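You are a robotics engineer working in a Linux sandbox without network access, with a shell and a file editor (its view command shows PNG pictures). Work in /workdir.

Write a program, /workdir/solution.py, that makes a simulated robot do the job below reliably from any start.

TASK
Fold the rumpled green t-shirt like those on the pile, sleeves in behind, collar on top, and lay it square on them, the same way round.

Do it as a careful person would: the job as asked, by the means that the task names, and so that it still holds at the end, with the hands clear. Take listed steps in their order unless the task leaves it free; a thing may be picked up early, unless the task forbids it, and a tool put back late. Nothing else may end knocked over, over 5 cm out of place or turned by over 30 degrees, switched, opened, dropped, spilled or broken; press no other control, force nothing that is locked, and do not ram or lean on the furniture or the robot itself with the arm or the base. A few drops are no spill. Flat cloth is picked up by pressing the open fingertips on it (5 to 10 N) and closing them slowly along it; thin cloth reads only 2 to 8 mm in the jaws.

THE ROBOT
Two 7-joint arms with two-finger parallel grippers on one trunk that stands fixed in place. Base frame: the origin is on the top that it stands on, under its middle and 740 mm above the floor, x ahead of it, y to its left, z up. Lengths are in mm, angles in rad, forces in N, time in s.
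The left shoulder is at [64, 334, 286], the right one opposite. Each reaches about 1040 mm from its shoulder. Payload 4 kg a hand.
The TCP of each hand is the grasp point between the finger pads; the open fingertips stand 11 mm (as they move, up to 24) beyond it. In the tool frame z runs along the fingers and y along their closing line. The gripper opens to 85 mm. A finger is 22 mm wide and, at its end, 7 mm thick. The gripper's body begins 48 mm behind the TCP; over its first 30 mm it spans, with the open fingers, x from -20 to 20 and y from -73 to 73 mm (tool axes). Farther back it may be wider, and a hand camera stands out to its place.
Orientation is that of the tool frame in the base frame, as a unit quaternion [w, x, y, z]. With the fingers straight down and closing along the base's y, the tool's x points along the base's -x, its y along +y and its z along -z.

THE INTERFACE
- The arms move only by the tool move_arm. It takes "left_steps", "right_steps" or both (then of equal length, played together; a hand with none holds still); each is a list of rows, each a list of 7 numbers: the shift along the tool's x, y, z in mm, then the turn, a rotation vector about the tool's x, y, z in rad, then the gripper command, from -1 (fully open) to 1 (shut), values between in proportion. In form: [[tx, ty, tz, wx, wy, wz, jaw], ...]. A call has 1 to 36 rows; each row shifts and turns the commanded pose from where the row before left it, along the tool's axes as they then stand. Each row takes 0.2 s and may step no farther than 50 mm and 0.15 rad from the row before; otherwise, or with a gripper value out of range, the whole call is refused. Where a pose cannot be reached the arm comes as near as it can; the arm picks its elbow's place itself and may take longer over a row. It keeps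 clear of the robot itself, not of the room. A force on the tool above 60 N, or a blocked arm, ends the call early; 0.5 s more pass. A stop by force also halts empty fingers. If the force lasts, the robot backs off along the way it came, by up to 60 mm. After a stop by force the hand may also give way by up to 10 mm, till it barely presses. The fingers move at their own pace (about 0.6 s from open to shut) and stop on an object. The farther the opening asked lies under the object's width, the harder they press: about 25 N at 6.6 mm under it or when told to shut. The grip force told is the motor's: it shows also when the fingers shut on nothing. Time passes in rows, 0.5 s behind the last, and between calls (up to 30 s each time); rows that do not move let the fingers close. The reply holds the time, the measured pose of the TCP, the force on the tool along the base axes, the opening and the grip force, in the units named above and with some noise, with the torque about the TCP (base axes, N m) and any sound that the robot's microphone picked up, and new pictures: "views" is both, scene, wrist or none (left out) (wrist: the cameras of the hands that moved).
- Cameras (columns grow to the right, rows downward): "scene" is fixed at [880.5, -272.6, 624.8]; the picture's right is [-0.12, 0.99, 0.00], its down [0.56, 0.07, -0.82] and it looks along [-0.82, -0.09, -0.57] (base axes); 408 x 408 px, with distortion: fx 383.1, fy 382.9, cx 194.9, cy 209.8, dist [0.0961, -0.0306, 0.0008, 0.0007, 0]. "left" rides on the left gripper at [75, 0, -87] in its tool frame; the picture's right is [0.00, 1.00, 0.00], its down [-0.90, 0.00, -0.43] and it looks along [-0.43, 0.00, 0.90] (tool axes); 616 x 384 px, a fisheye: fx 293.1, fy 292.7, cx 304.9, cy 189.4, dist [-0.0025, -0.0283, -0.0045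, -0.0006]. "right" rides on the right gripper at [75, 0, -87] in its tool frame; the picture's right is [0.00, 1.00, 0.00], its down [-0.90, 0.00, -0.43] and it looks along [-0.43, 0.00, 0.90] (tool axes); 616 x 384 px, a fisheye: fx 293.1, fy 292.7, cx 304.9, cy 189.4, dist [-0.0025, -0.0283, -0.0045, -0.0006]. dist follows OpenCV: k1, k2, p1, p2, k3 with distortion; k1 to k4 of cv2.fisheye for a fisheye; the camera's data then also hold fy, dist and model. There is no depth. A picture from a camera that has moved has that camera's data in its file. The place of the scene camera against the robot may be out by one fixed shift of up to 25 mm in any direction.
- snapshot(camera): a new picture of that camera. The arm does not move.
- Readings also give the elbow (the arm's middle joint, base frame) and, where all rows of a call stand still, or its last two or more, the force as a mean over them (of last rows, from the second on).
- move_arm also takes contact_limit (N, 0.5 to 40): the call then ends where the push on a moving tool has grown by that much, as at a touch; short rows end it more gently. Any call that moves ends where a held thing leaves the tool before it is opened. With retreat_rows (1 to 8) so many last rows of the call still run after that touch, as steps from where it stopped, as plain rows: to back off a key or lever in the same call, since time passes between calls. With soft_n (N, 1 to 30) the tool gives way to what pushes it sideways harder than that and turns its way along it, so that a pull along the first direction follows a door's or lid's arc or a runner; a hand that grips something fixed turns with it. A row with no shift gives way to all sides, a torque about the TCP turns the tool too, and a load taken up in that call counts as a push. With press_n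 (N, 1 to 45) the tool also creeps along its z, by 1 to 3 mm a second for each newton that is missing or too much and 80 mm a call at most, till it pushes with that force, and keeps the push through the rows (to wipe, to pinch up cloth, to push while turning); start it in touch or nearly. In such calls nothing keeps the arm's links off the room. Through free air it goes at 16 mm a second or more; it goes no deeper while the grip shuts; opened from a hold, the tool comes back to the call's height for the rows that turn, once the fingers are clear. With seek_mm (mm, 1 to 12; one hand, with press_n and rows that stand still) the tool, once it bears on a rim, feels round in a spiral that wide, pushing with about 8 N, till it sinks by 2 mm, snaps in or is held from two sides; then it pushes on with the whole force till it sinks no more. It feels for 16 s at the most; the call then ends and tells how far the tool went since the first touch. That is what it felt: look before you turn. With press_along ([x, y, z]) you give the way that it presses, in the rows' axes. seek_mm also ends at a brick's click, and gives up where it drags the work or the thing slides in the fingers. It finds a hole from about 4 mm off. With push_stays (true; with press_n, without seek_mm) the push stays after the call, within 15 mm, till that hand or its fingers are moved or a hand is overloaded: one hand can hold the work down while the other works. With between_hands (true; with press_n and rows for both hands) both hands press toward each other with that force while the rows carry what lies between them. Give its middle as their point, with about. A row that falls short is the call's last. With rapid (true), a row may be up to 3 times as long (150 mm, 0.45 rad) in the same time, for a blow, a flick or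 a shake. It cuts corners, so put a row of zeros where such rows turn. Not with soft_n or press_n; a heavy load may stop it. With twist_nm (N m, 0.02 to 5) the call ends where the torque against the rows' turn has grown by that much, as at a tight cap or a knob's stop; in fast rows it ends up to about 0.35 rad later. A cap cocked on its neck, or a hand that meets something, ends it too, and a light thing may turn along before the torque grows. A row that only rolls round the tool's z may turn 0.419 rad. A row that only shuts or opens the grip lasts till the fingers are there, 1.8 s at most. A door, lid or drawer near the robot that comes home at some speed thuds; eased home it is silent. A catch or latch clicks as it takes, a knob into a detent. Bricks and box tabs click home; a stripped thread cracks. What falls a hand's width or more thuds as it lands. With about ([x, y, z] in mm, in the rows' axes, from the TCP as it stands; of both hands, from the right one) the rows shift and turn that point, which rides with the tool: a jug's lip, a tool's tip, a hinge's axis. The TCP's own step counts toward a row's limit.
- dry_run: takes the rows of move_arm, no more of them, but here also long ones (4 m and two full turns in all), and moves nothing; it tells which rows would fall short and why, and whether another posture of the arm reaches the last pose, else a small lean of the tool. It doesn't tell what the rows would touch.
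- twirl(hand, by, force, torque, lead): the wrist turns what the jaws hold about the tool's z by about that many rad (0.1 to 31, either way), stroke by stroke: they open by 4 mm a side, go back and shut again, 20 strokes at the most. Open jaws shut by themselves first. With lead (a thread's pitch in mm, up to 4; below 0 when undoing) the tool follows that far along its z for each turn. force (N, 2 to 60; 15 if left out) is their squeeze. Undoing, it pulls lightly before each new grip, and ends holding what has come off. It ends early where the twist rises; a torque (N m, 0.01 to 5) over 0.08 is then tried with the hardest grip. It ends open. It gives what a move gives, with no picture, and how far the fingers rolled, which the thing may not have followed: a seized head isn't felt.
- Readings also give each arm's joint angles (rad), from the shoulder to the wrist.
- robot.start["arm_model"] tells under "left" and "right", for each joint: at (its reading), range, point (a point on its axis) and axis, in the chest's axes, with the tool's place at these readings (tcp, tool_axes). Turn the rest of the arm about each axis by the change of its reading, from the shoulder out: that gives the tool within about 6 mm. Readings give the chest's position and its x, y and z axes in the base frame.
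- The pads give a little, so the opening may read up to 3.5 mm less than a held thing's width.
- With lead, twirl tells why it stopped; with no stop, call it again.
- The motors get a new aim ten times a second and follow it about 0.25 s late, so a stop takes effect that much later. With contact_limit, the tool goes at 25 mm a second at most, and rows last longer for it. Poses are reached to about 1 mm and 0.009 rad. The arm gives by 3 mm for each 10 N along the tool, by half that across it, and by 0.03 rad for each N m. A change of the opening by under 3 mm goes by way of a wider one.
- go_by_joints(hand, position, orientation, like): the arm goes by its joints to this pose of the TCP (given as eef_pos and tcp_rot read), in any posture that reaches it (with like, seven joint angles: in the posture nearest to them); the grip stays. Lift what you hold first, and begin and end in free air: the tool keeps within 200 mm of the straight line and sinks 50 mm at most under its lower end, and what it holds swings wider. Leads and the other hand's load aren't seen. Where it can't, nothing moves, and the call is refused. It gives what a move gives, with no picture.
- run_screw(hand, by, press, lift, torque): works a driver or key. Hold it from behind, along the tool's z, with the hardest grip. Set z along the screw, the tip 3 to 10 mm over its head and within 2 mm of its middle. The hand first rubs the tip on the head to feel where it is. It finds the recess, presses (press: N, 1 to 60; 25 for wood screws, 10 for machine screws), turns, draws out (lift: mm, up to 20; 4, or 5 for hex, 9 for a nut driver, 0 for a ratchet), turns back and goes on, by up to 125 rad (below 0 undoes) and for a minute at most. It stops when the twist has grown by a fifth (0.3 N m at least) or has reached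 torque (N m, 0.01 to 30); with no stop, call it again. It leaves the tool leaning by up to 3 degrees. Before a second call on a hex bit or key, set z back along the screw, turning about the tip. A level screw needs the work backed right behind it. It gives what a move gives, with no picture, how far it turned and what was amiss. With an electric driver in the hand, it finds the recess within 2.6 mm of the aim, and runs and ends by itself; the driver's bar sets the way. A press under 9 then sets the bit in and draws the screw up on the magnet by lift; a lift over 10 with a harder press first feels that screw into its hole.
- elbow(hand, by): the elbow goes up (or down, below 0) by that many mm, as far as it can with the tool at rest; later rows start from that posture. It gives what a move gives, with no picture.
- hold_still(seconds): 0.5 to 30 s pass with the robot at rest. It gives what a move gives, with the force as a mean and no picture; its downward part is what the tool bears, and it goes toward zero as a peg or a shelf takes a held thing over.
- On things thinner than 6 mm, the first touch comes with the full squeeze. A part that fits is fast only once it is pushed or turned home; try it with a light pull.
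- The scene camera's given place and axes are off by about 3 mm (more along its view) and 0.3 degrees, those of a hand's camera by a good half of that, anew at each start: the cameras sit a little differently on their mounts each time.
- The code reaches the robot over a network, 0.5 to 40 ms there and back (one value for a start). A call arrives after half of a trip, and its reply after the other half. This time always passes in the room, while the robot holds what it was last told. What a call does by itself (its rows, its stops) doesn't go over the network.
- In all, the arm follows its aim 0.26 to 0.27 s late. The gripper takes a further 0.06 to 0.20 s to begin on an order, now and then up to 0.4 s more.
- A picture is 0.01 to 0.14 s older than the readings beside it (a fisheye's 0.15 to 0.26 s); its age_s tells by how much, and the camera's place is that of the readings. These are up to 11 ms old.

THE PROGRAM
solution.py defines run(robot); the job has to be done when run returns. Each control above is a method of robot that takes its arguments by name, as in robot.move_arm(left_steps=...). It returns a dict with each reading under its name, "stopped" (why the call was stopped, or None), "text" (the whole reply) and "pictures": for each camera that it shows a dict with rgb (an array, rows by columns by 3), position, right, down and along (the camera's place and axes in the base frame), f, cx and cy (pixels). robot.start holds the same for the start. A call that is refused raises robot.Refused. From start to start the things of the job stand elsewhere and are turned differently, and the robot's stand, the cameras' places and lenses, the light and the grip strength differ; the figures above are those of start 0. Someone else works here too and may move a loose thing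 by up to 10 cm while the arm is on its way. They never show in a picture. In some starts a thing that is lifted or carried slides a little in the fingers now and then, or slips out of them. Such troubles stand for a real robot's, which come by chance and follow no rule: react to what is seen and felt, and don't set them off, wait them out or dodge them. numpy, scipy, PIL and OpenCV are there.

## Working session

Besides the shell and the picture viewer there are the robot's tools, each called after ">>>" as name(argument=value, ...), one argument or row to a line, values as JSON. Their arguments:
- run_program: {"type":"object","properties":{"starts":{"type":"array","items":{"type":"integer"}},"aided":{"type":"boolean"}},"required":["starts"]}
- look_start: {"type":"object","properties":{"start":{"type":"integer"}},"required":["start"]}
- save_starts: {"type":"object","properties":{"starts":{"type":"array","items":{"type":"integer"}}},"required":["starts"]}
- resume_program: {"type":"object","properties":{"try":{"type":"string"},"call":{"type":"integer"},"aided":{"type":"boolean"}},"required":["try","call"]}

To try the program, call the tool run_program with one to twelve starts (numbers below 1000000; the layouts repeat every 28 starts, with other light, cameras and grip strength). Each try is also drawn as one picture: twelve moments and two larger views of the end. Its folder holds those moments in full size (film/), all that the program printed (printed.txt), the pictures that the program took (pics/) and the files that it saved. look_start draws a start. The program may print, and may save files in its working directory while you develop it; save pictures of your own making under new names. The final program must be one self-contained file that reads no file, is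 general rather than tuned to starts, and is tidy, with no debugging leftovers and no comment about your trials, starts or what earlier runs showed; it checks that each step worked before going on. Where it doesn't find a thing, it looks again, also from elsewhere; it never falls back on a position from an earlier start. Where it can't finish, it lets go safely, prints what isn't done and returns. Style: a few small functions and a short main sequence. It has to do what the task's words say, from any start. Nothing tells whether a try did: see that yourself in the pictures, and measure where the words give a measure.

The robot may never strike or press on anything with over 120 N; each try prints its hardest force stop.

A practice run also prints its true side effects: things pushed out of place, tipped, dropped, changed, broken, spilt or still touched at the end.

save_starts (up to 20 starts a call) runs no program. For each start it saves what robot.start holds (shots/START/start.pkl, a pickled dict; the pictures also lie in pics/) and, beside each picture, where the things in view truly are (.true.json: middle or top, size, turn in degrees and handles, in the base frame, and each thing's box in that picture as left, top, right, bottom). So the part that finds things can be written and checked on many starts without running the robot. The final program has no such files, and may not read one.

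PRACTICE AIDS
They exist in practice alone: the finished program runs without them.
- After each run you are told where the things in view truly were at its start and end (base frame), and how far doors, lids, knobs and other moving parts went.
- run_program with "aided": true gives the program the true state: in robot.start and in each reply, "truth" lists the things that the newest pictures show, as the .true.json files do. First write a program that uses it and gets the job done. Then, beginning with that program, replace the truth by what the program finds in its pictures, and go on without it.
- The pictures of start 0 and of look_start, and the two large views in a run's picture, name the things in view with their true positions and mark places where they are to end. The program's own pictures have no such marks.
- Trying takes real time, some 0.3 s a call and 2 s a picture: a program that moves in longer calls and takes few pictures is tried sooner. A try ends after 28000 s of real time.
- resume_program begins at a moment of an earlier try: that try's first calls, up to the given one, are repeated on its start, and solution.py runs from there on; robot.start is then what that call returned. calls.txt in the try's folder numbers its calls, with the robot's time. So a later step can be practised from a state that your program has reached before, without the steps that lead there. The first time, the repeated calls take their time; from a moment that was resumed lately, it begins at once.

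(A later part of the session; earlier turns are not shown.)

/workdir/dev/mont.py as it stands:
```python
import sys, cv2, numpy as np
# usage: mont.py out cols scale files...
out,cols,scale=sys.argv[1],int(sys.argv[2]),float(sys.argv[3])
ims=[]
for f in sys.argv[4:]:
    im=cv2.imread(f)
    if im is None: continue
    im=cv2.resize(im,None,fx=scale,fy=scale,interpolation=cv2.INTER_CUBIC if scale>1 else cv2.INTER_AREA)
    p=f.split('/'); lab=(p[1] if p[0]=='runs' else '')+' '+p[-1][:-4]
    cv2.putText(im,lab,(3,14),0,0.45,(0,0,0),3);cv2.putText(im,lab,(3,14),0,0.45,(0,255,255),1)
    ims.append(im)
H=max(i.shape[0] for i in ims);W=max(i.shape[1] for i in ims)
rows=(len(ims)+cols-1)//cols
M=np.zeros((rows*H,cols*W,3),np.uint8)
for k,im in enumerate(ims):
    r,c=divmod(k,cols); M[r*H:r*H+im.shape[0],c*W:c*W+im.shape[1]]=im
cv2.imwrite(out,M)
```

View /tmp/m48.png

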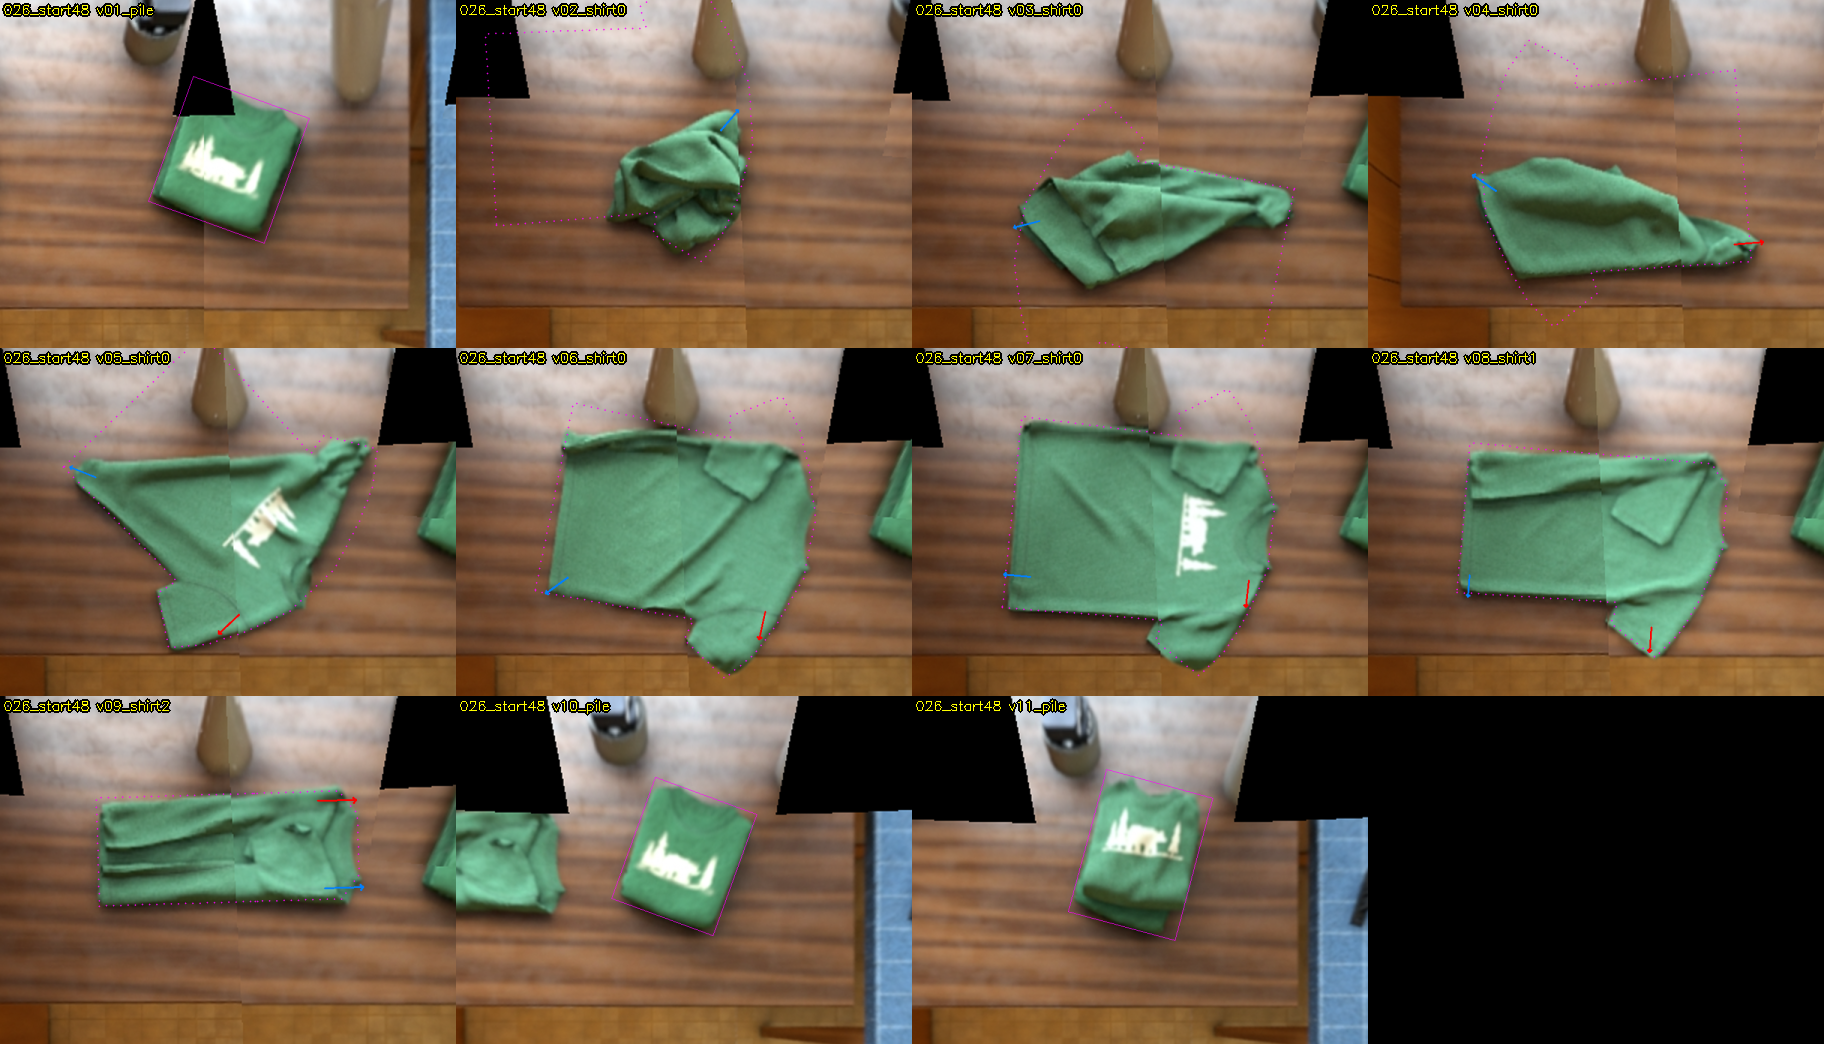

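View /tmp/m43.png

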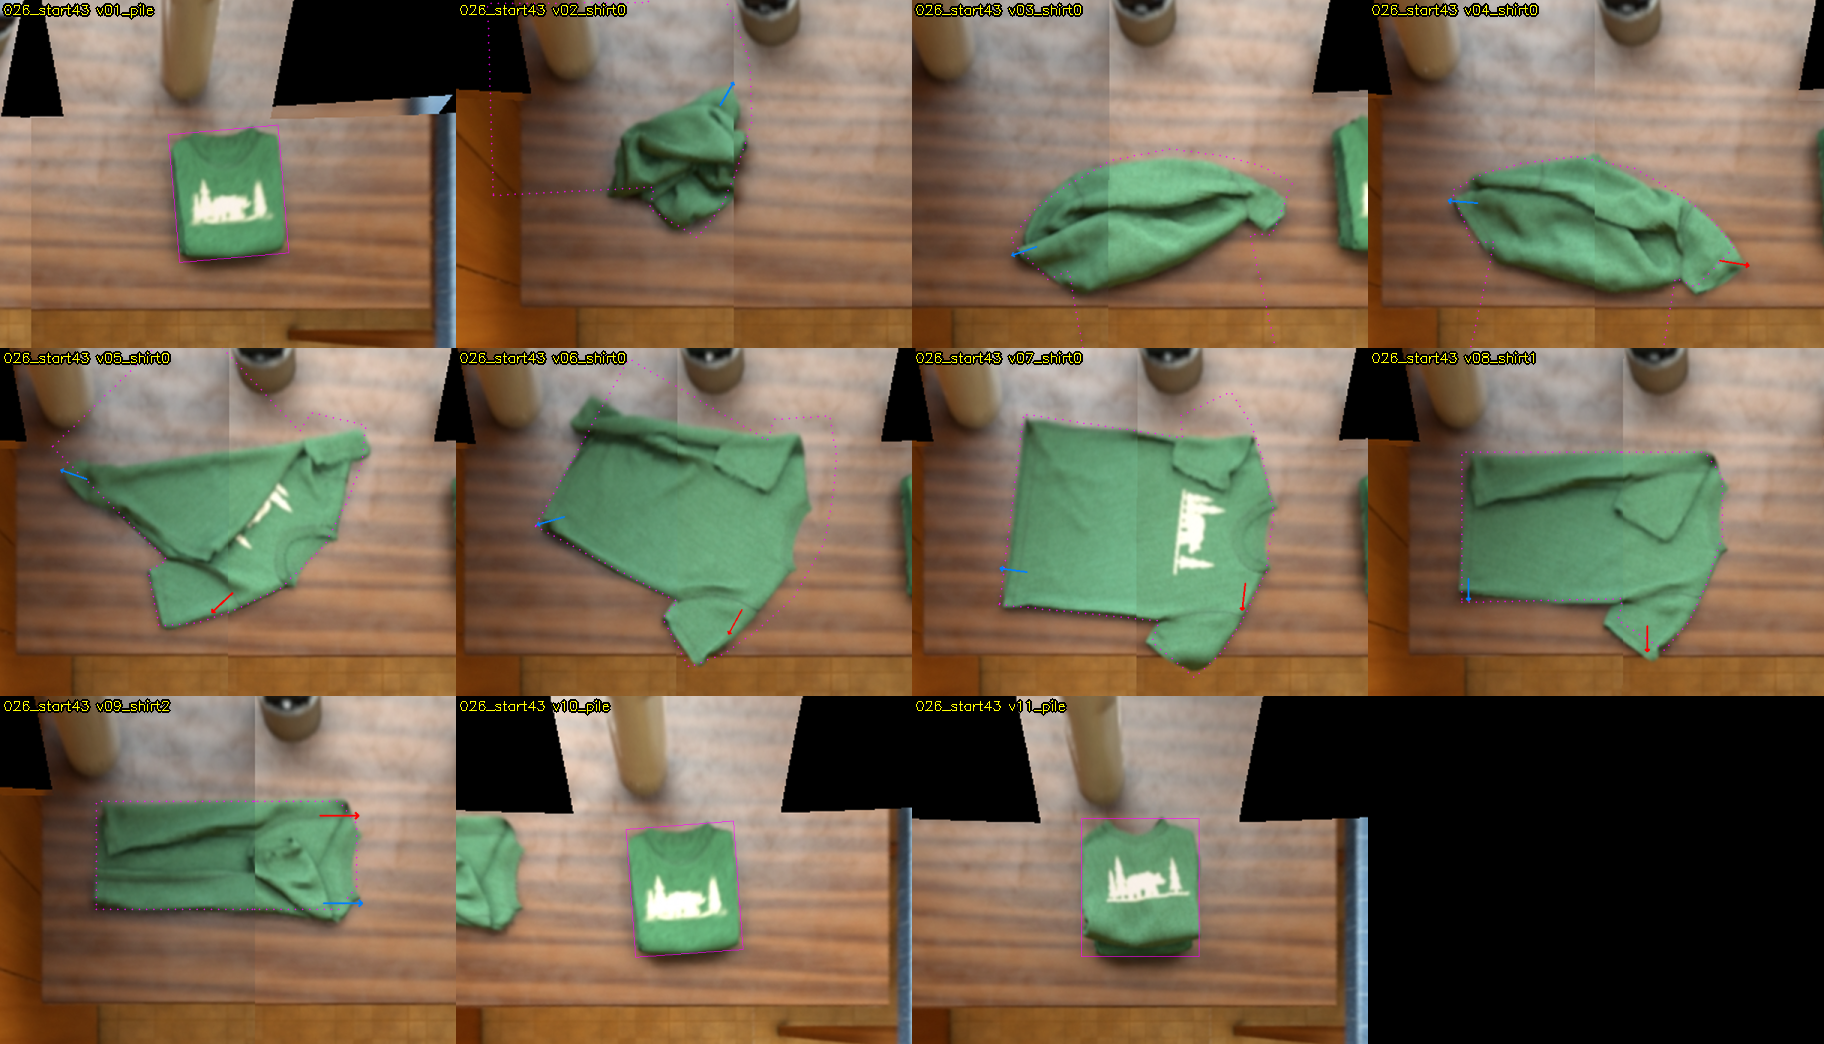

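View /tmp/m59.png

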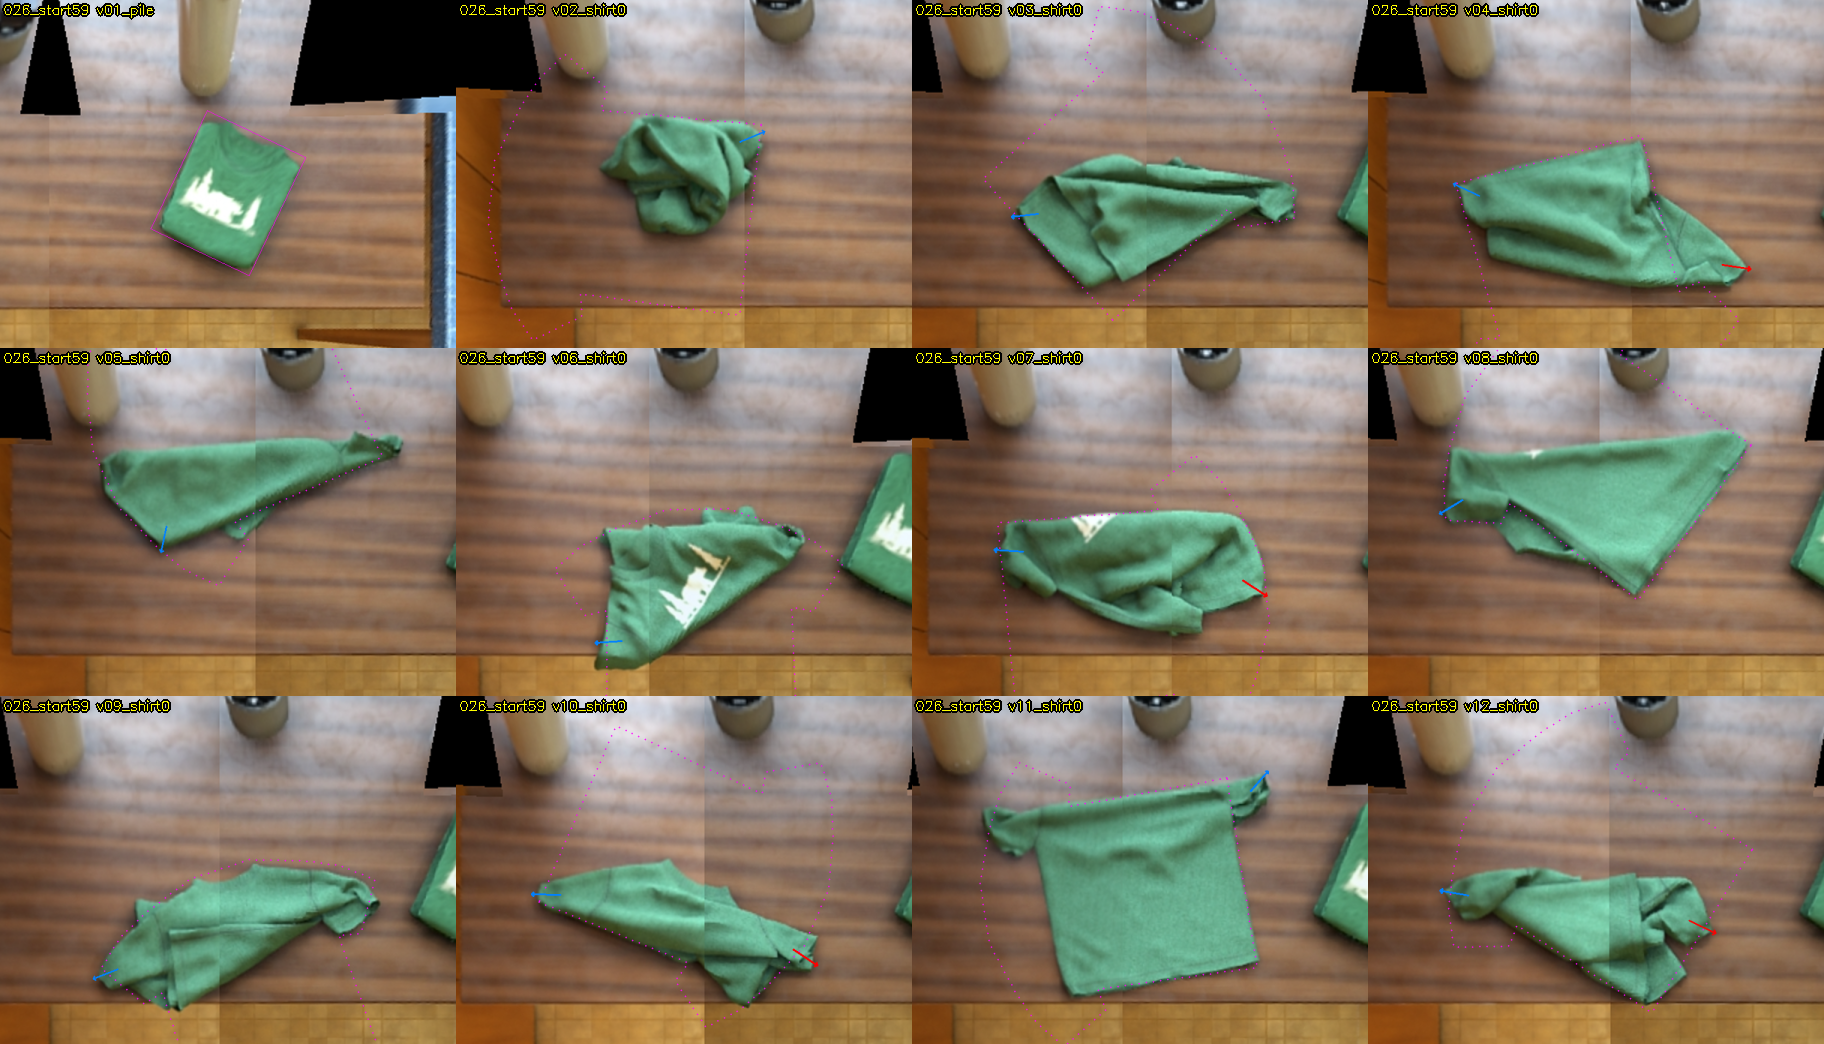

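View /tmp/m65.png

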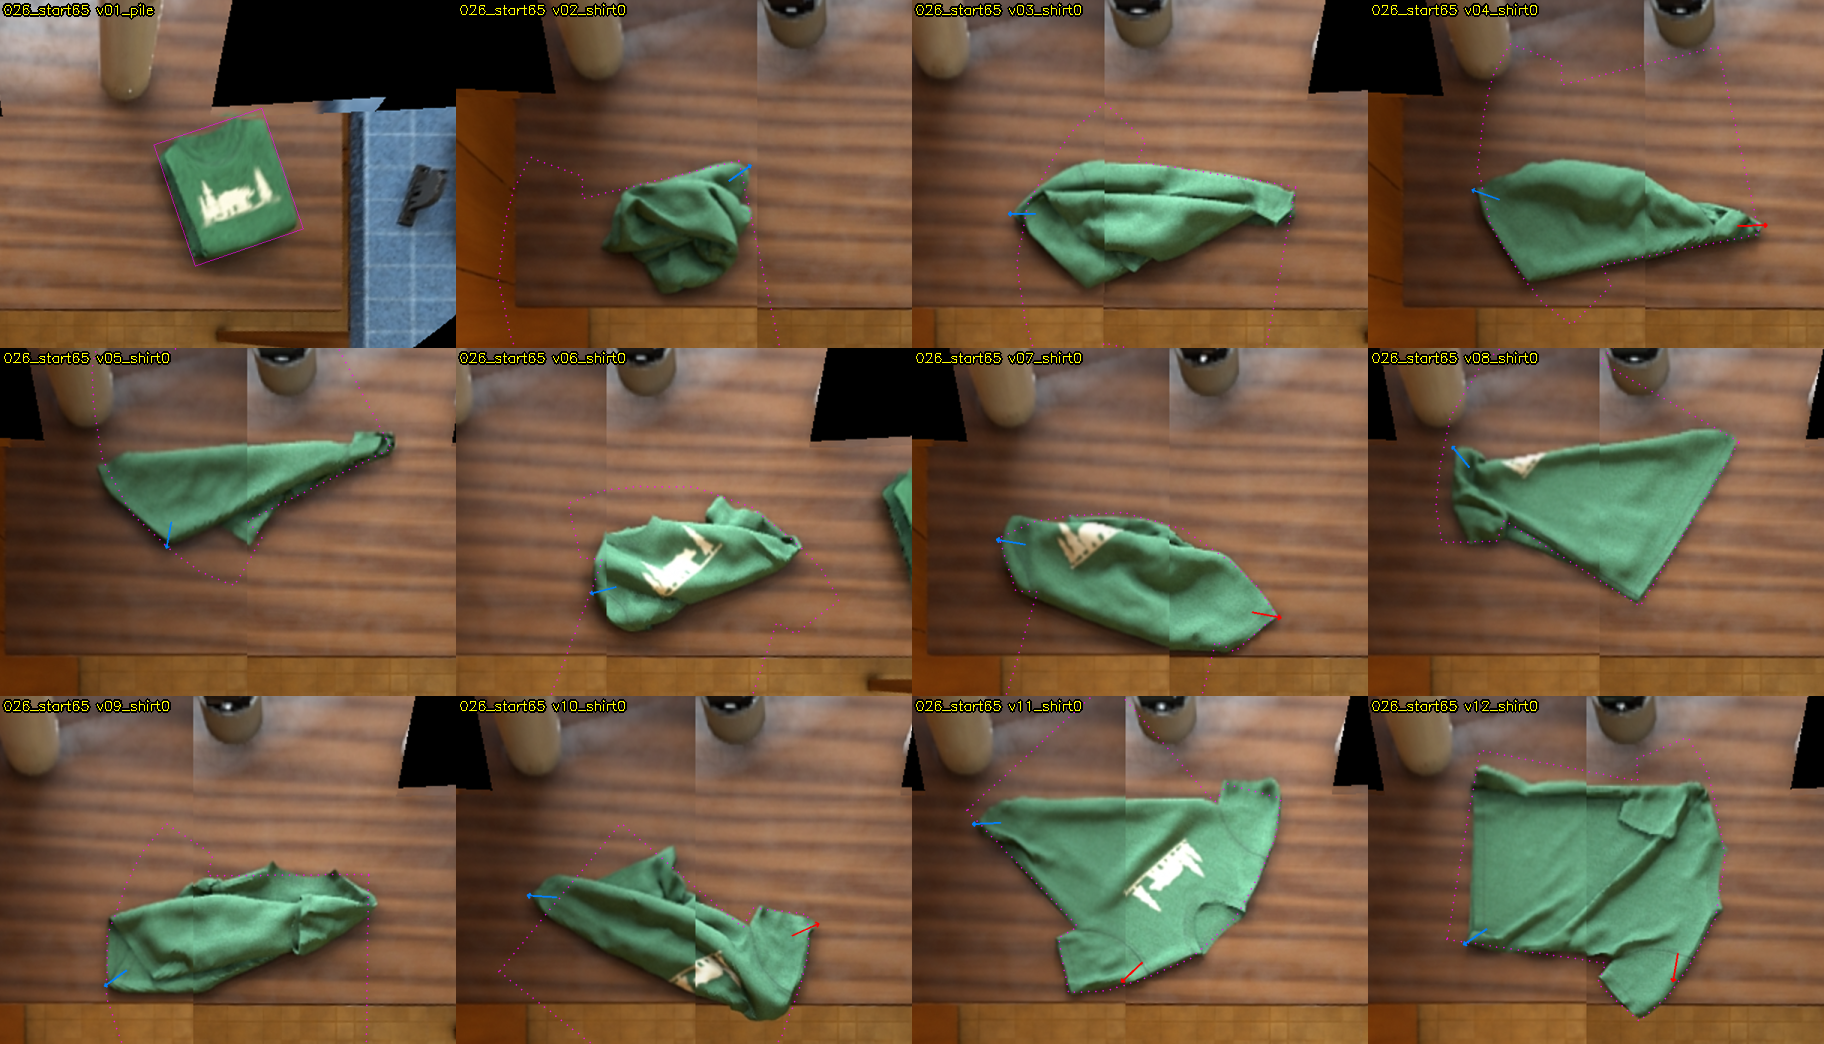

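```bash
cd /workdir && ls runs/026_start43/film runs/026_start43/pics | tail -75 | tr '\n' ' '; python3 - <<'E'
import cv2,glob,numpy as np
rows=[]
for s in (43,48):
    L=sorted(glob.glob(f'runs/026_start{s}/pics/*_left.png'))
    a=cv2.imread(L[-1])[60:330,170:440]; 
    f=cv2.imread(f'runs/026_start{s}/film.png')[600:,:]
    rows.append(np.hstack([cv2.resize(a,(600,600),interpolation=cv2.INTER_CUBIC),cv2.resize(f[:,100:540],(660,600),interpolation=cv2.INTER_CUBIC),cv2.resize(f[:,640:],(640,400)).repeat(3,0)[::2]]))
cv2.imwrite('/tmp/a.png',np.vstack(rows))
E
```

```text
125_scene.png 126_left.json 126_left.png 126_right.json 126_right.png 126_scene.json 126_scene.png 127_left.json 127_left.png 127_right.json 127_right.png 127_scene.json 127_scene.png 128_left.json 128_left.png 128_right.json 128_right.png 128_scene.json 128_scene.png 129_left.json 129_left.png 129_right.json 129_right.png 129_scene.json 129_scene.png 130_left.json 130_left.png 130_right.json 130_right.png 130_scene.json 130_scene.png 131_left.json 131_left.png 131_right.json 131_right.png 131_scene.json 131_scene.png 132_left.json 132_left.png 132_right.json 132_right.png 132_scene.json 132_scene.png 136_left.json 136_left.png 136_scene.json 136_scene.png 141_right.json 141_right.png 141_scene.json 141_scene.png 142_right.json 142_right.png 142_scene.json 142_scene.png 143_right.json 143_right.png 143_scene.json 143_scene.png 146_left.json 146_left.png 146_right.json 146_right.png 147_left.json 147_left.png 147_right.json 147_right.png 147_scene.json 147_scene.png 148_left.json 148_left.png 148_right.json 148_right.png 148_scene.json 148_scene.png 
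```

View /tmp/a.png

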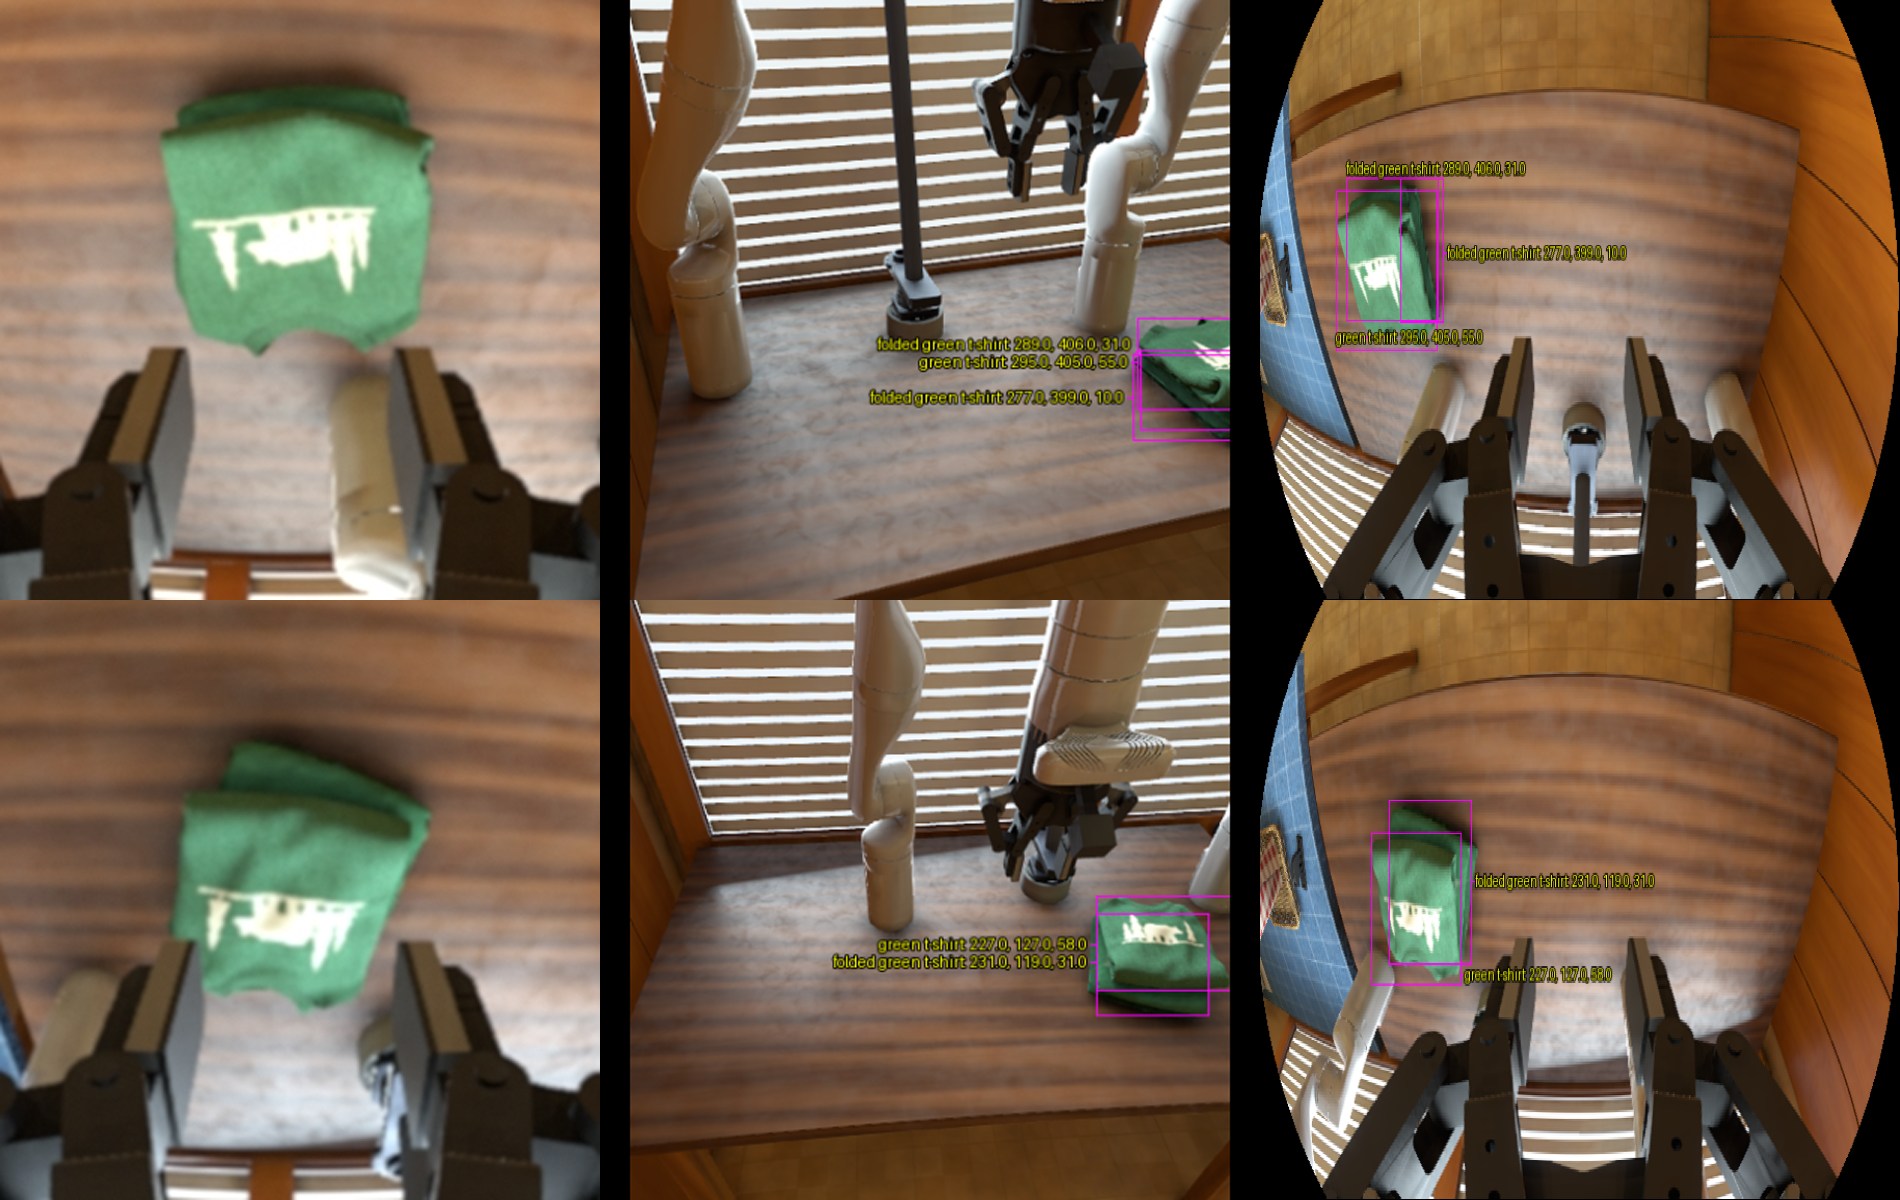

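```bash
cd /workdir && ls runs/026_start48/pics/*scene.png | tail -24 | xargs -n1 basename | tr '\n' ' '; python3 dev/mont.py /tmp/a.png 5 0.93 $(ls runs/026_start48/pics/*scene.png | tail -21 | head -20); tail -32 runs/026_start48/moves.txt | cut -c1-230
```

```text
000_scene.png 052_scene.png 068_scene.png 083_scene.png 097_scene.png 110_scene.png 123_scene.png 124_scene.png 125_scene.png 126_scene.png 127_scene.png 128_scene.png 129_scene.png 130_scene.png 131_scene.png 132_scene.png 136_scene.png 137_scene.png 138_scene.png 141_scene.png 147_scene.png 148_scene.png 89 move_ 2 rt5 t276.4  l [ 439 -171  423] w85.2 F[-0.4  0.1 -0.2] q[ 0.9  0.7  0.   0.4 -0.1  1.8 -0.9] e[248 113 596] r [ 443 -476  424] w85.0 F[0.4 0.1 1. ] q[-0.3  0.3  0.   1.1  0.   1.8  0.4] e[ 184 -380  688]
90 go_by 0 rt3 t279.1  l [443  96 424] w85.2 F[0.9 0.2 0.2] q[ 0.5  0.4  0.   1.  -0.1  1.9 -0.5] e[212 250 672]
91 go_by 0 rt3 t281.7  r [ 443 -204  423] w85.0 F[-0.5  0.4  0.3] q[ 0.3  0.3 -0.   1.1 -0.   1.8 -0.3] e[ 182 -300  687]
92 move_ 2 rt4 t282.7  l [443  95 424] w85.2 F[0.2 0.4 0. ] q[ 0.5  0.4  0.   1.  -0.1  1.9 -0.5] e[211 245 670] r [ 443 -205  424] w85.0 F[-0.1  0.6 -0.3] q[ 0.3  0.3 -0.   1.1 -0.   1.8 -0.3] e[ 182 -300  687]
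93 go_by 0 rt5 t287.2  l [ 151 -139  134] w85.2 F[1.1 0.3 0.1] q[ 1.4  0.5 -0.   1.8  0.2  0.6 -1.6] e[ 96 132 660]
94 go_by 0 rt4 t290.5  r [ 302 -126  134] w85.0 F[ 0.2 -0.2  0. ] q[ 0.7  0.4 -0.   2.   0.   0.9 -0.7] e[ 190 -226  671]
95 move_ 3 rt11 t291.8  l [ 152 -139   34] w64.4 F[-0.5  0.6  0.7] q[ 1.4  0.7  0.   1.9  0.2  0.4 -1.6] e[102  66 610] r [ 300 -127   34] w64.3 F[-0.1  0.2 -0.8] q[ 0.7  0.6 -0.   2.1  0.1  0.6 -0.7] e[ 250 -170  626]
96 move_ 13 rt42 t295.0  l [ 154 -174   27] w5.0 F[0.5 0.1 6. ] q[ 1.4  0.8  0.   1.8  0.2  0.4 -1.6] e[104  46 593] r [ 301 -158   28] w6.7 F[-1.4  2.8  6.1] q[ 0.7  0.6  0.   2.2  0.1  0.5 -0.7] e[ 258 -184  626]
97 move_ 13 rt44 t298.2  l [260 -70 447] w4.6 F[ 0.8 -0.6 -0.4] q[ 1.1  0.3 -0.   1.1  0.1  1.7 -0.8] e[111 229 688] r [ 398 -125  446] w6.4 F[-0.2  0.1 -0.4] q[ 0.5  0.3  0.   1.1 -0.1  1.9 -0.9] e[ 166 -283  689]
98 move_ 12 rt41 t301.4  l [302 172 463] w4.6 F[-0.1  0.1  0.1] q[ 0.7 -0.1  0.2  1.4 -0.1  1.8  1.4] e[ 45 352 709] r [250  37 465] w6.1 F[-0.2 -0.1 -0.6] q[ 1.   0.2 -0.1  1.2 -0.   1.7 -2.9] e[ 100 -278  702]
99 move_ 8 rt24 t303.6  l [212 206 459] w4.6 F[ 0.  -0.1 -0.3] q[ 0.8 -0.3  0.2  1.6 -0.1  1.8  1.3] e[-27 421 687] r [164  68 458] w6.1 F[ 0.2  0.  -0.3] q[ 1.2  0.2 -0.2  1.2  0.   1.6 -2.9] e[  90 -273  702]
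100 move_ 12 rt44 t306.7  l [406 135 255] w4.6 F[-0.1  0.3  0.3] q[ 0.7  0.3  0.3  1.8 -0.2  1.1  1.7] e[149 268 695] r [353  -2 256] w6.1 F[ 0.3  0.  -0.4] q[ 0.8  0.3  0.   1.7 -0.1  1.  -2.7] e[ 142 -249  691]
101 move_ 10 rt46 t309.3  l [226 202  91] w4.9 F[ 0.5 -0.8  1. ] q[ 0.7  0.3  0.3  2.5 -0.4  0.6  1.8] e[163 255 687] r [175  64  90] w6.1 F[1.5 0.  0.9] q[ 1.4  0.5  0.1  2.1 -0.1  0.5 -2.7] e[ 105 -139  662]
102 move_ 2 rt20 t310.5  l [226 202  91] w25.6 F[1.2 0.1 0.9] q[ 0.7  0.3  0.3  2.5 -0.4  0.6  1.8] e[164 251 688] r [175  64  90] w25.9 F[ 0.  -1.6  1.1] q[ 1.4  0.5  0.1  2.1 -0.1  0.5 -2.7] e[ 104 -142  660]
103 move_ 2 rt17 t311.7  l [191 213 126] w25.6 F[-1.3 -0.6 -0.4] q[ 0.8  0.2  0.3  2.5 -0.2  0.7  1.5] e[114 279 700] r [138  77 127] w25.9 F[-0.3  0.3 -0.3] q[ 1.5  0.4  0.1  2.  -0.   0.6 -2.8] e[  84 -159  669]
104 move_ 3 rt12 t312.9  l [273 186 198] w25.6 F[ 0.  -0.5  0.5] q[ 0.8  0.   0.3  2.3 -0.2  0.9  1.6] e[ 73 331 708] r [221  46 194] w25.9 F[-0.2 -0.2  0. ] q[ 1.3  0.3  0.2  1.9 -0.1  0.8 -2.8] e[  95 -217  691]
105 go_by 0 rt7 t320.7  r [ 440 -205  424] w25.9 F[-0.5 -0.1 -0.5] q[ 0.3  0.2 -0.   1.2 -0.   1.7 -0.3] e[ 145 -308  696]
106 go_by 0 rt4 t326.1  l [418 548 423] w25.6 F[ 0.1 -0.5 -0.6] q[-0.5  0.3  0.1  1.2 -0.   1.7  0. ] e[150 387 694]
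107 go_by 0 rt3 t329.1  r [255 185 176] w25.9 F[-0.2 -0.7  0.5] q[ 1.2  0.7 -0.   1.3  0.1  1.2 -0. ] e[153 -84 613]
108 move_ 6 rt9 t331.6  r [255 185  88] w0.0 F[-1.3 -1.1  0.1] q[ 1.2  0.8 -0.   1.4  0.1  0.9 -0.1] e[166 -54 581]
109 move_ 15 rt60 t335.2  r [217 199  65] w82.8 F[ 0.4 -0.6  1.4] q[ 1.3  0.8 -0.   1.4  0.1  0.9 -0.1] e[146 -35 572]
110 move_ 2 rt17 t336.2  r [217 200 155] w82.8 F[-0.3  0.3 -0.7] q[ 1.3  0.7 -0.   1.3  0.1  1.1 -0.1] e[143 -69 607]
111 go_by 0 rt8 t339.8  r [ 440 -264  424] w82.8 F[1.  0.4 0. ] q[ 0.2  0.2  0.1  1.3 -0.   1.7 -0.2] e[ 130 -320  700]
112 go_by 0 rt5 t344.6  l [208  56 176] w25.6 F[ 0.3 -0.3  0.8] q[ 1.1  0.2 -0.   2.2  0.1  0.8  0.8] e[ 95 270 700]
113 move_ 6 rt10 t347.0  l [208  57  88] w0.0 F[ 0.1 -0.4 -0.6] q[ 1.1  0.4 -0.   2.3  0.1  0.4  0.7] e[138 194 677]
114 move_ 15 rt44 t350.5  l [169  71  68] w82.4 F[ 0.7 -0.5  0.4] q[1.2 0.4 0.  2.4 0.1 0.3 0.6] e[118 178 672]
115 move_ 2 rt7 t351.5  l [167  72 158] w82.4 F[-0.1 -1.  -0.3] q[ 1.2  0.1 -0.   2.3  0.1  0.7  0.7] e[ 87 279 701]
116 go_by 0 rt3 t355.6  l [443 115 424] w82.4 F[0.  0.1 0. ] q[ 0.5  0.4  0.   1.  -0.1  1.9 -0.5] e[203 262 673]
117 go_by 0 rt1 t356.8  r [ 442 -184  424] w82.8 F[-0.3  0.1 -0.2] q[ 0.3  0.3  0.   1.1 -0.   1.8 -0.3] e[ 187 -290  687]
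118 move_ 2 rt4 t357.8  l [443 115 424] w85.2 F[ 0.  -0.4  0.3] q[ 0.5  0.4  0.   1.  -0.1  1.9 -0.5] e[203 262 673] r [ 442 -185  424] w82.8 F[-0.2  0.2 -0.3] q[ 0.3  0.3  0.   1.1 -0.   1.8 -0.3] e[ 185 -291  685]
119 move_ 2 rt4 t359.3  l [443 115 424] w39.6 F[-0.4 -0.6  0.1] q[ 0.5  0.4  0.   1.  -0.1  1.9 -0.5] e[203 262 673] r [ 442 -185  424] w40.1 F[-0.3  0.2 -0.5] q[ 0.3  0.3  0.   1.1 -0.   1.8 -0.3] e[ 185 -291  685]
120 move_ 1 rt4 t360.1  l [443 115 424] w39.6 F[0.5 0.  0. ] q[ 0.5  0.4  0.   1.  -0.1  1.9 -0.5] e[210 262 677] r [ 443 -185  424] w40.1 F[-0.4 -0.5 -0.6] q[ 0.3  0.3  0.   1.1 -0.   1.8 -0.3] e[ 188 -292  684]
```

View /tmp/a.png

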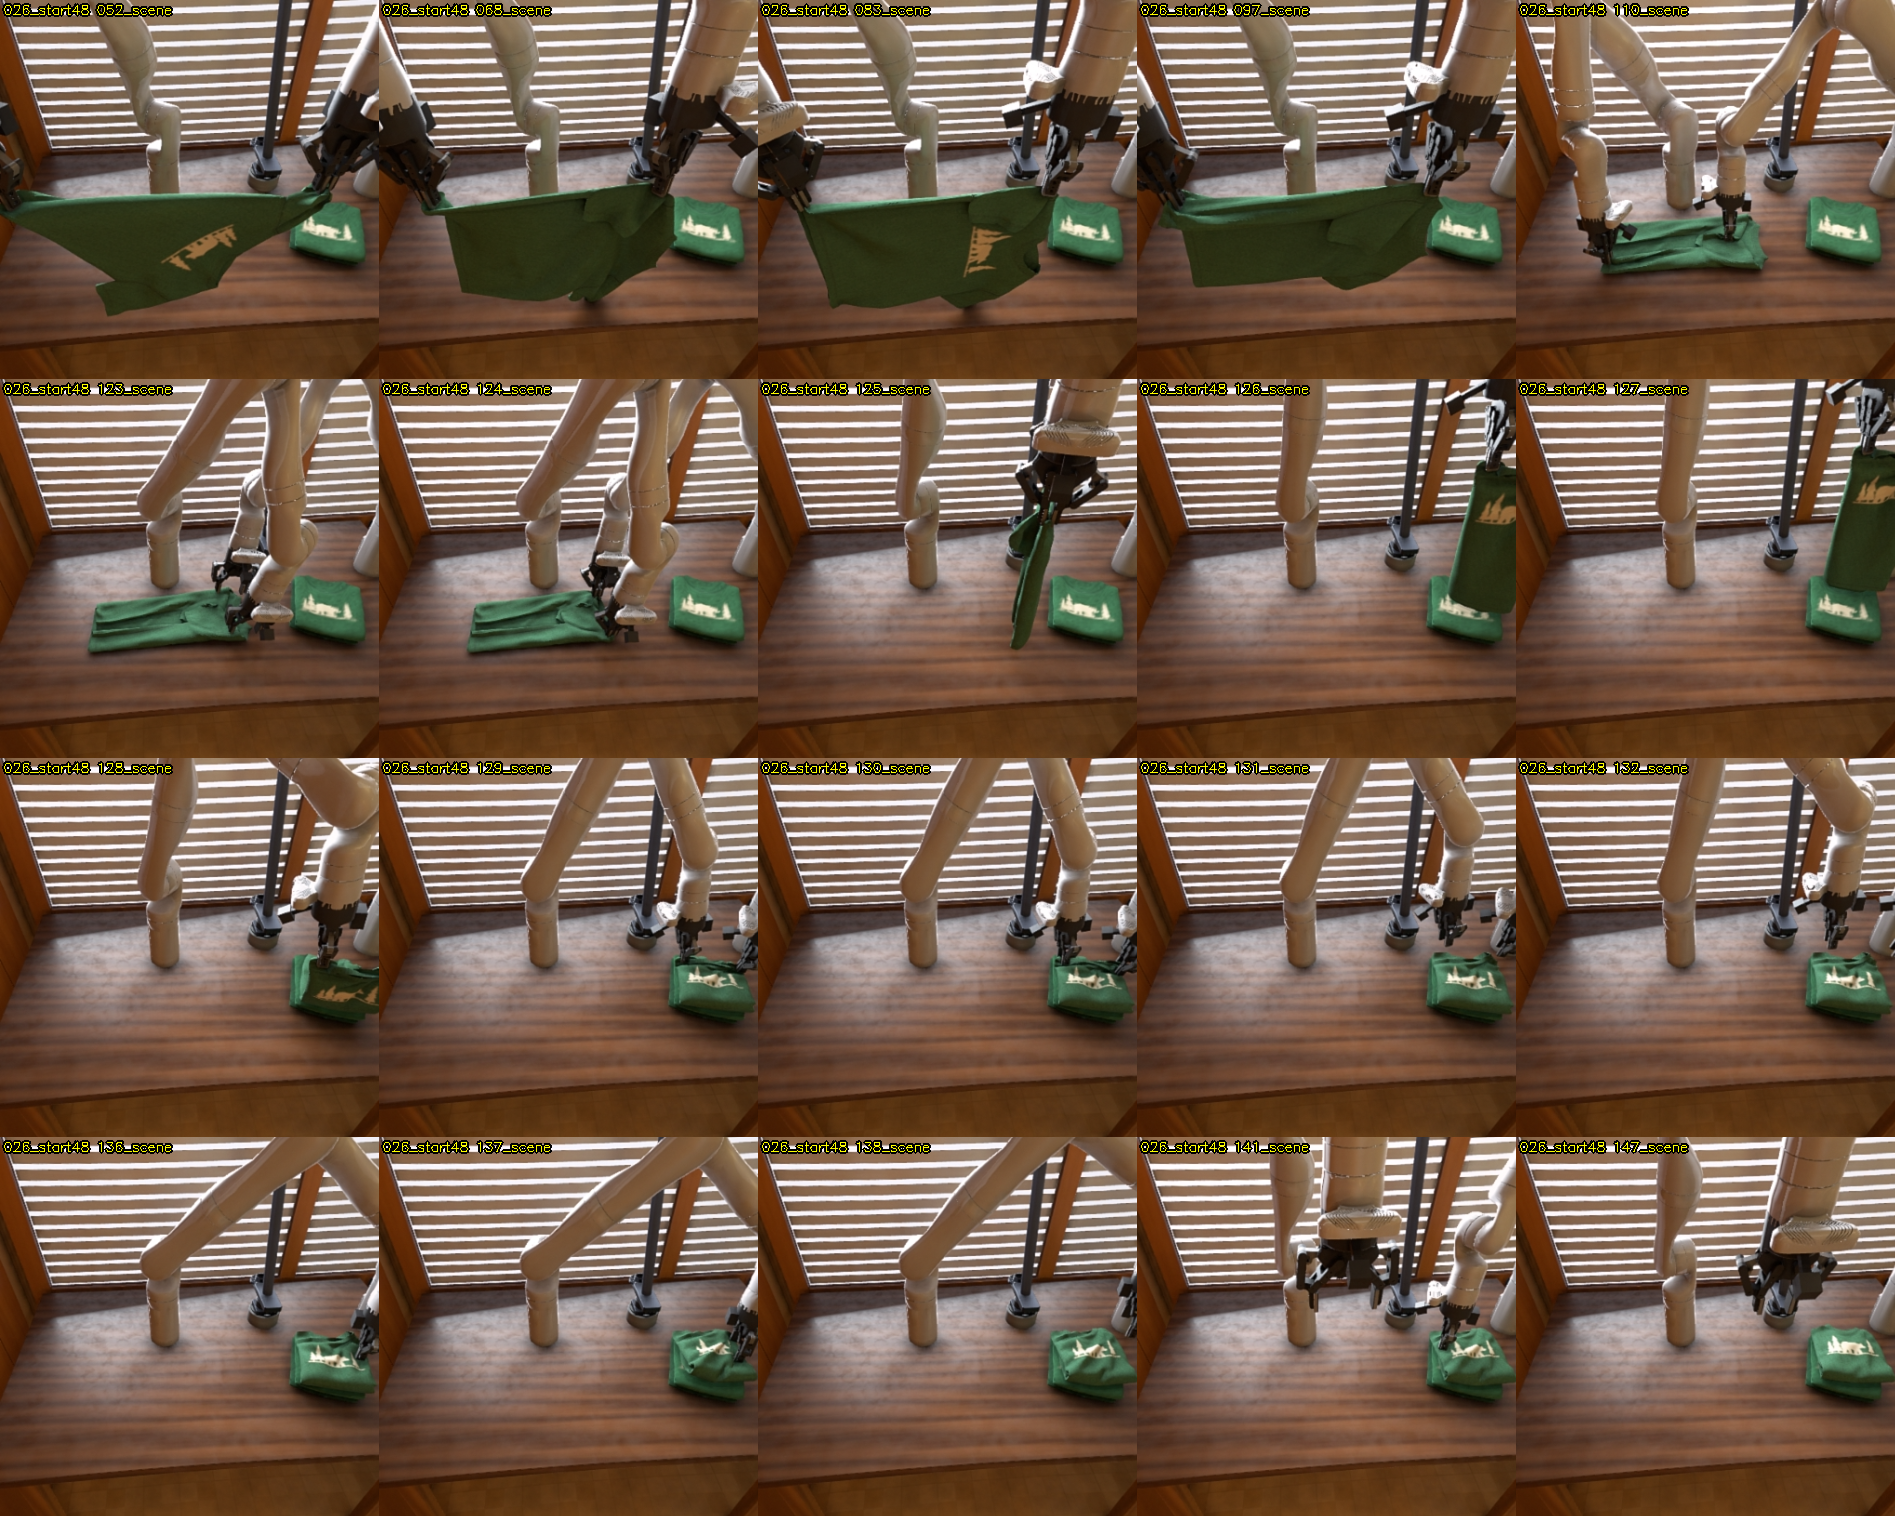

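```bash
cd /workdir && cat dev/z1.py | head -30; python3 dev/mont.py /tmp/a.png 3 1.0 runs/026_start48/pics/{129_left,131_left,132_left,132_right,136_right,138_right}.png runs/026_start43/pics/{129_left,131_left,132_left,132_right,136_left,141_right}.png
```

```text
import sys; sys.path.insert(0,'dev')
from geo import *
# usage: z1.py x0 x1 y0 y1 z res cols paths...
x0,x1,y0,y1,z,res,cols=map(float,sys.argv[1:8]); cols=int(cols)
ims=[ortho(load(p),z,x=(x0,x1),y=(y0,y1),res=res) for p in sys.argv[8:]]
while len(ims)%cols: ims.append(0*ims[0])
cv2.imwrite('/tmp/a.png',np.vstack([np.hstack(ims[i:i+cols]) for i in range(0,len(ims),cols)])[...,::-1])
```

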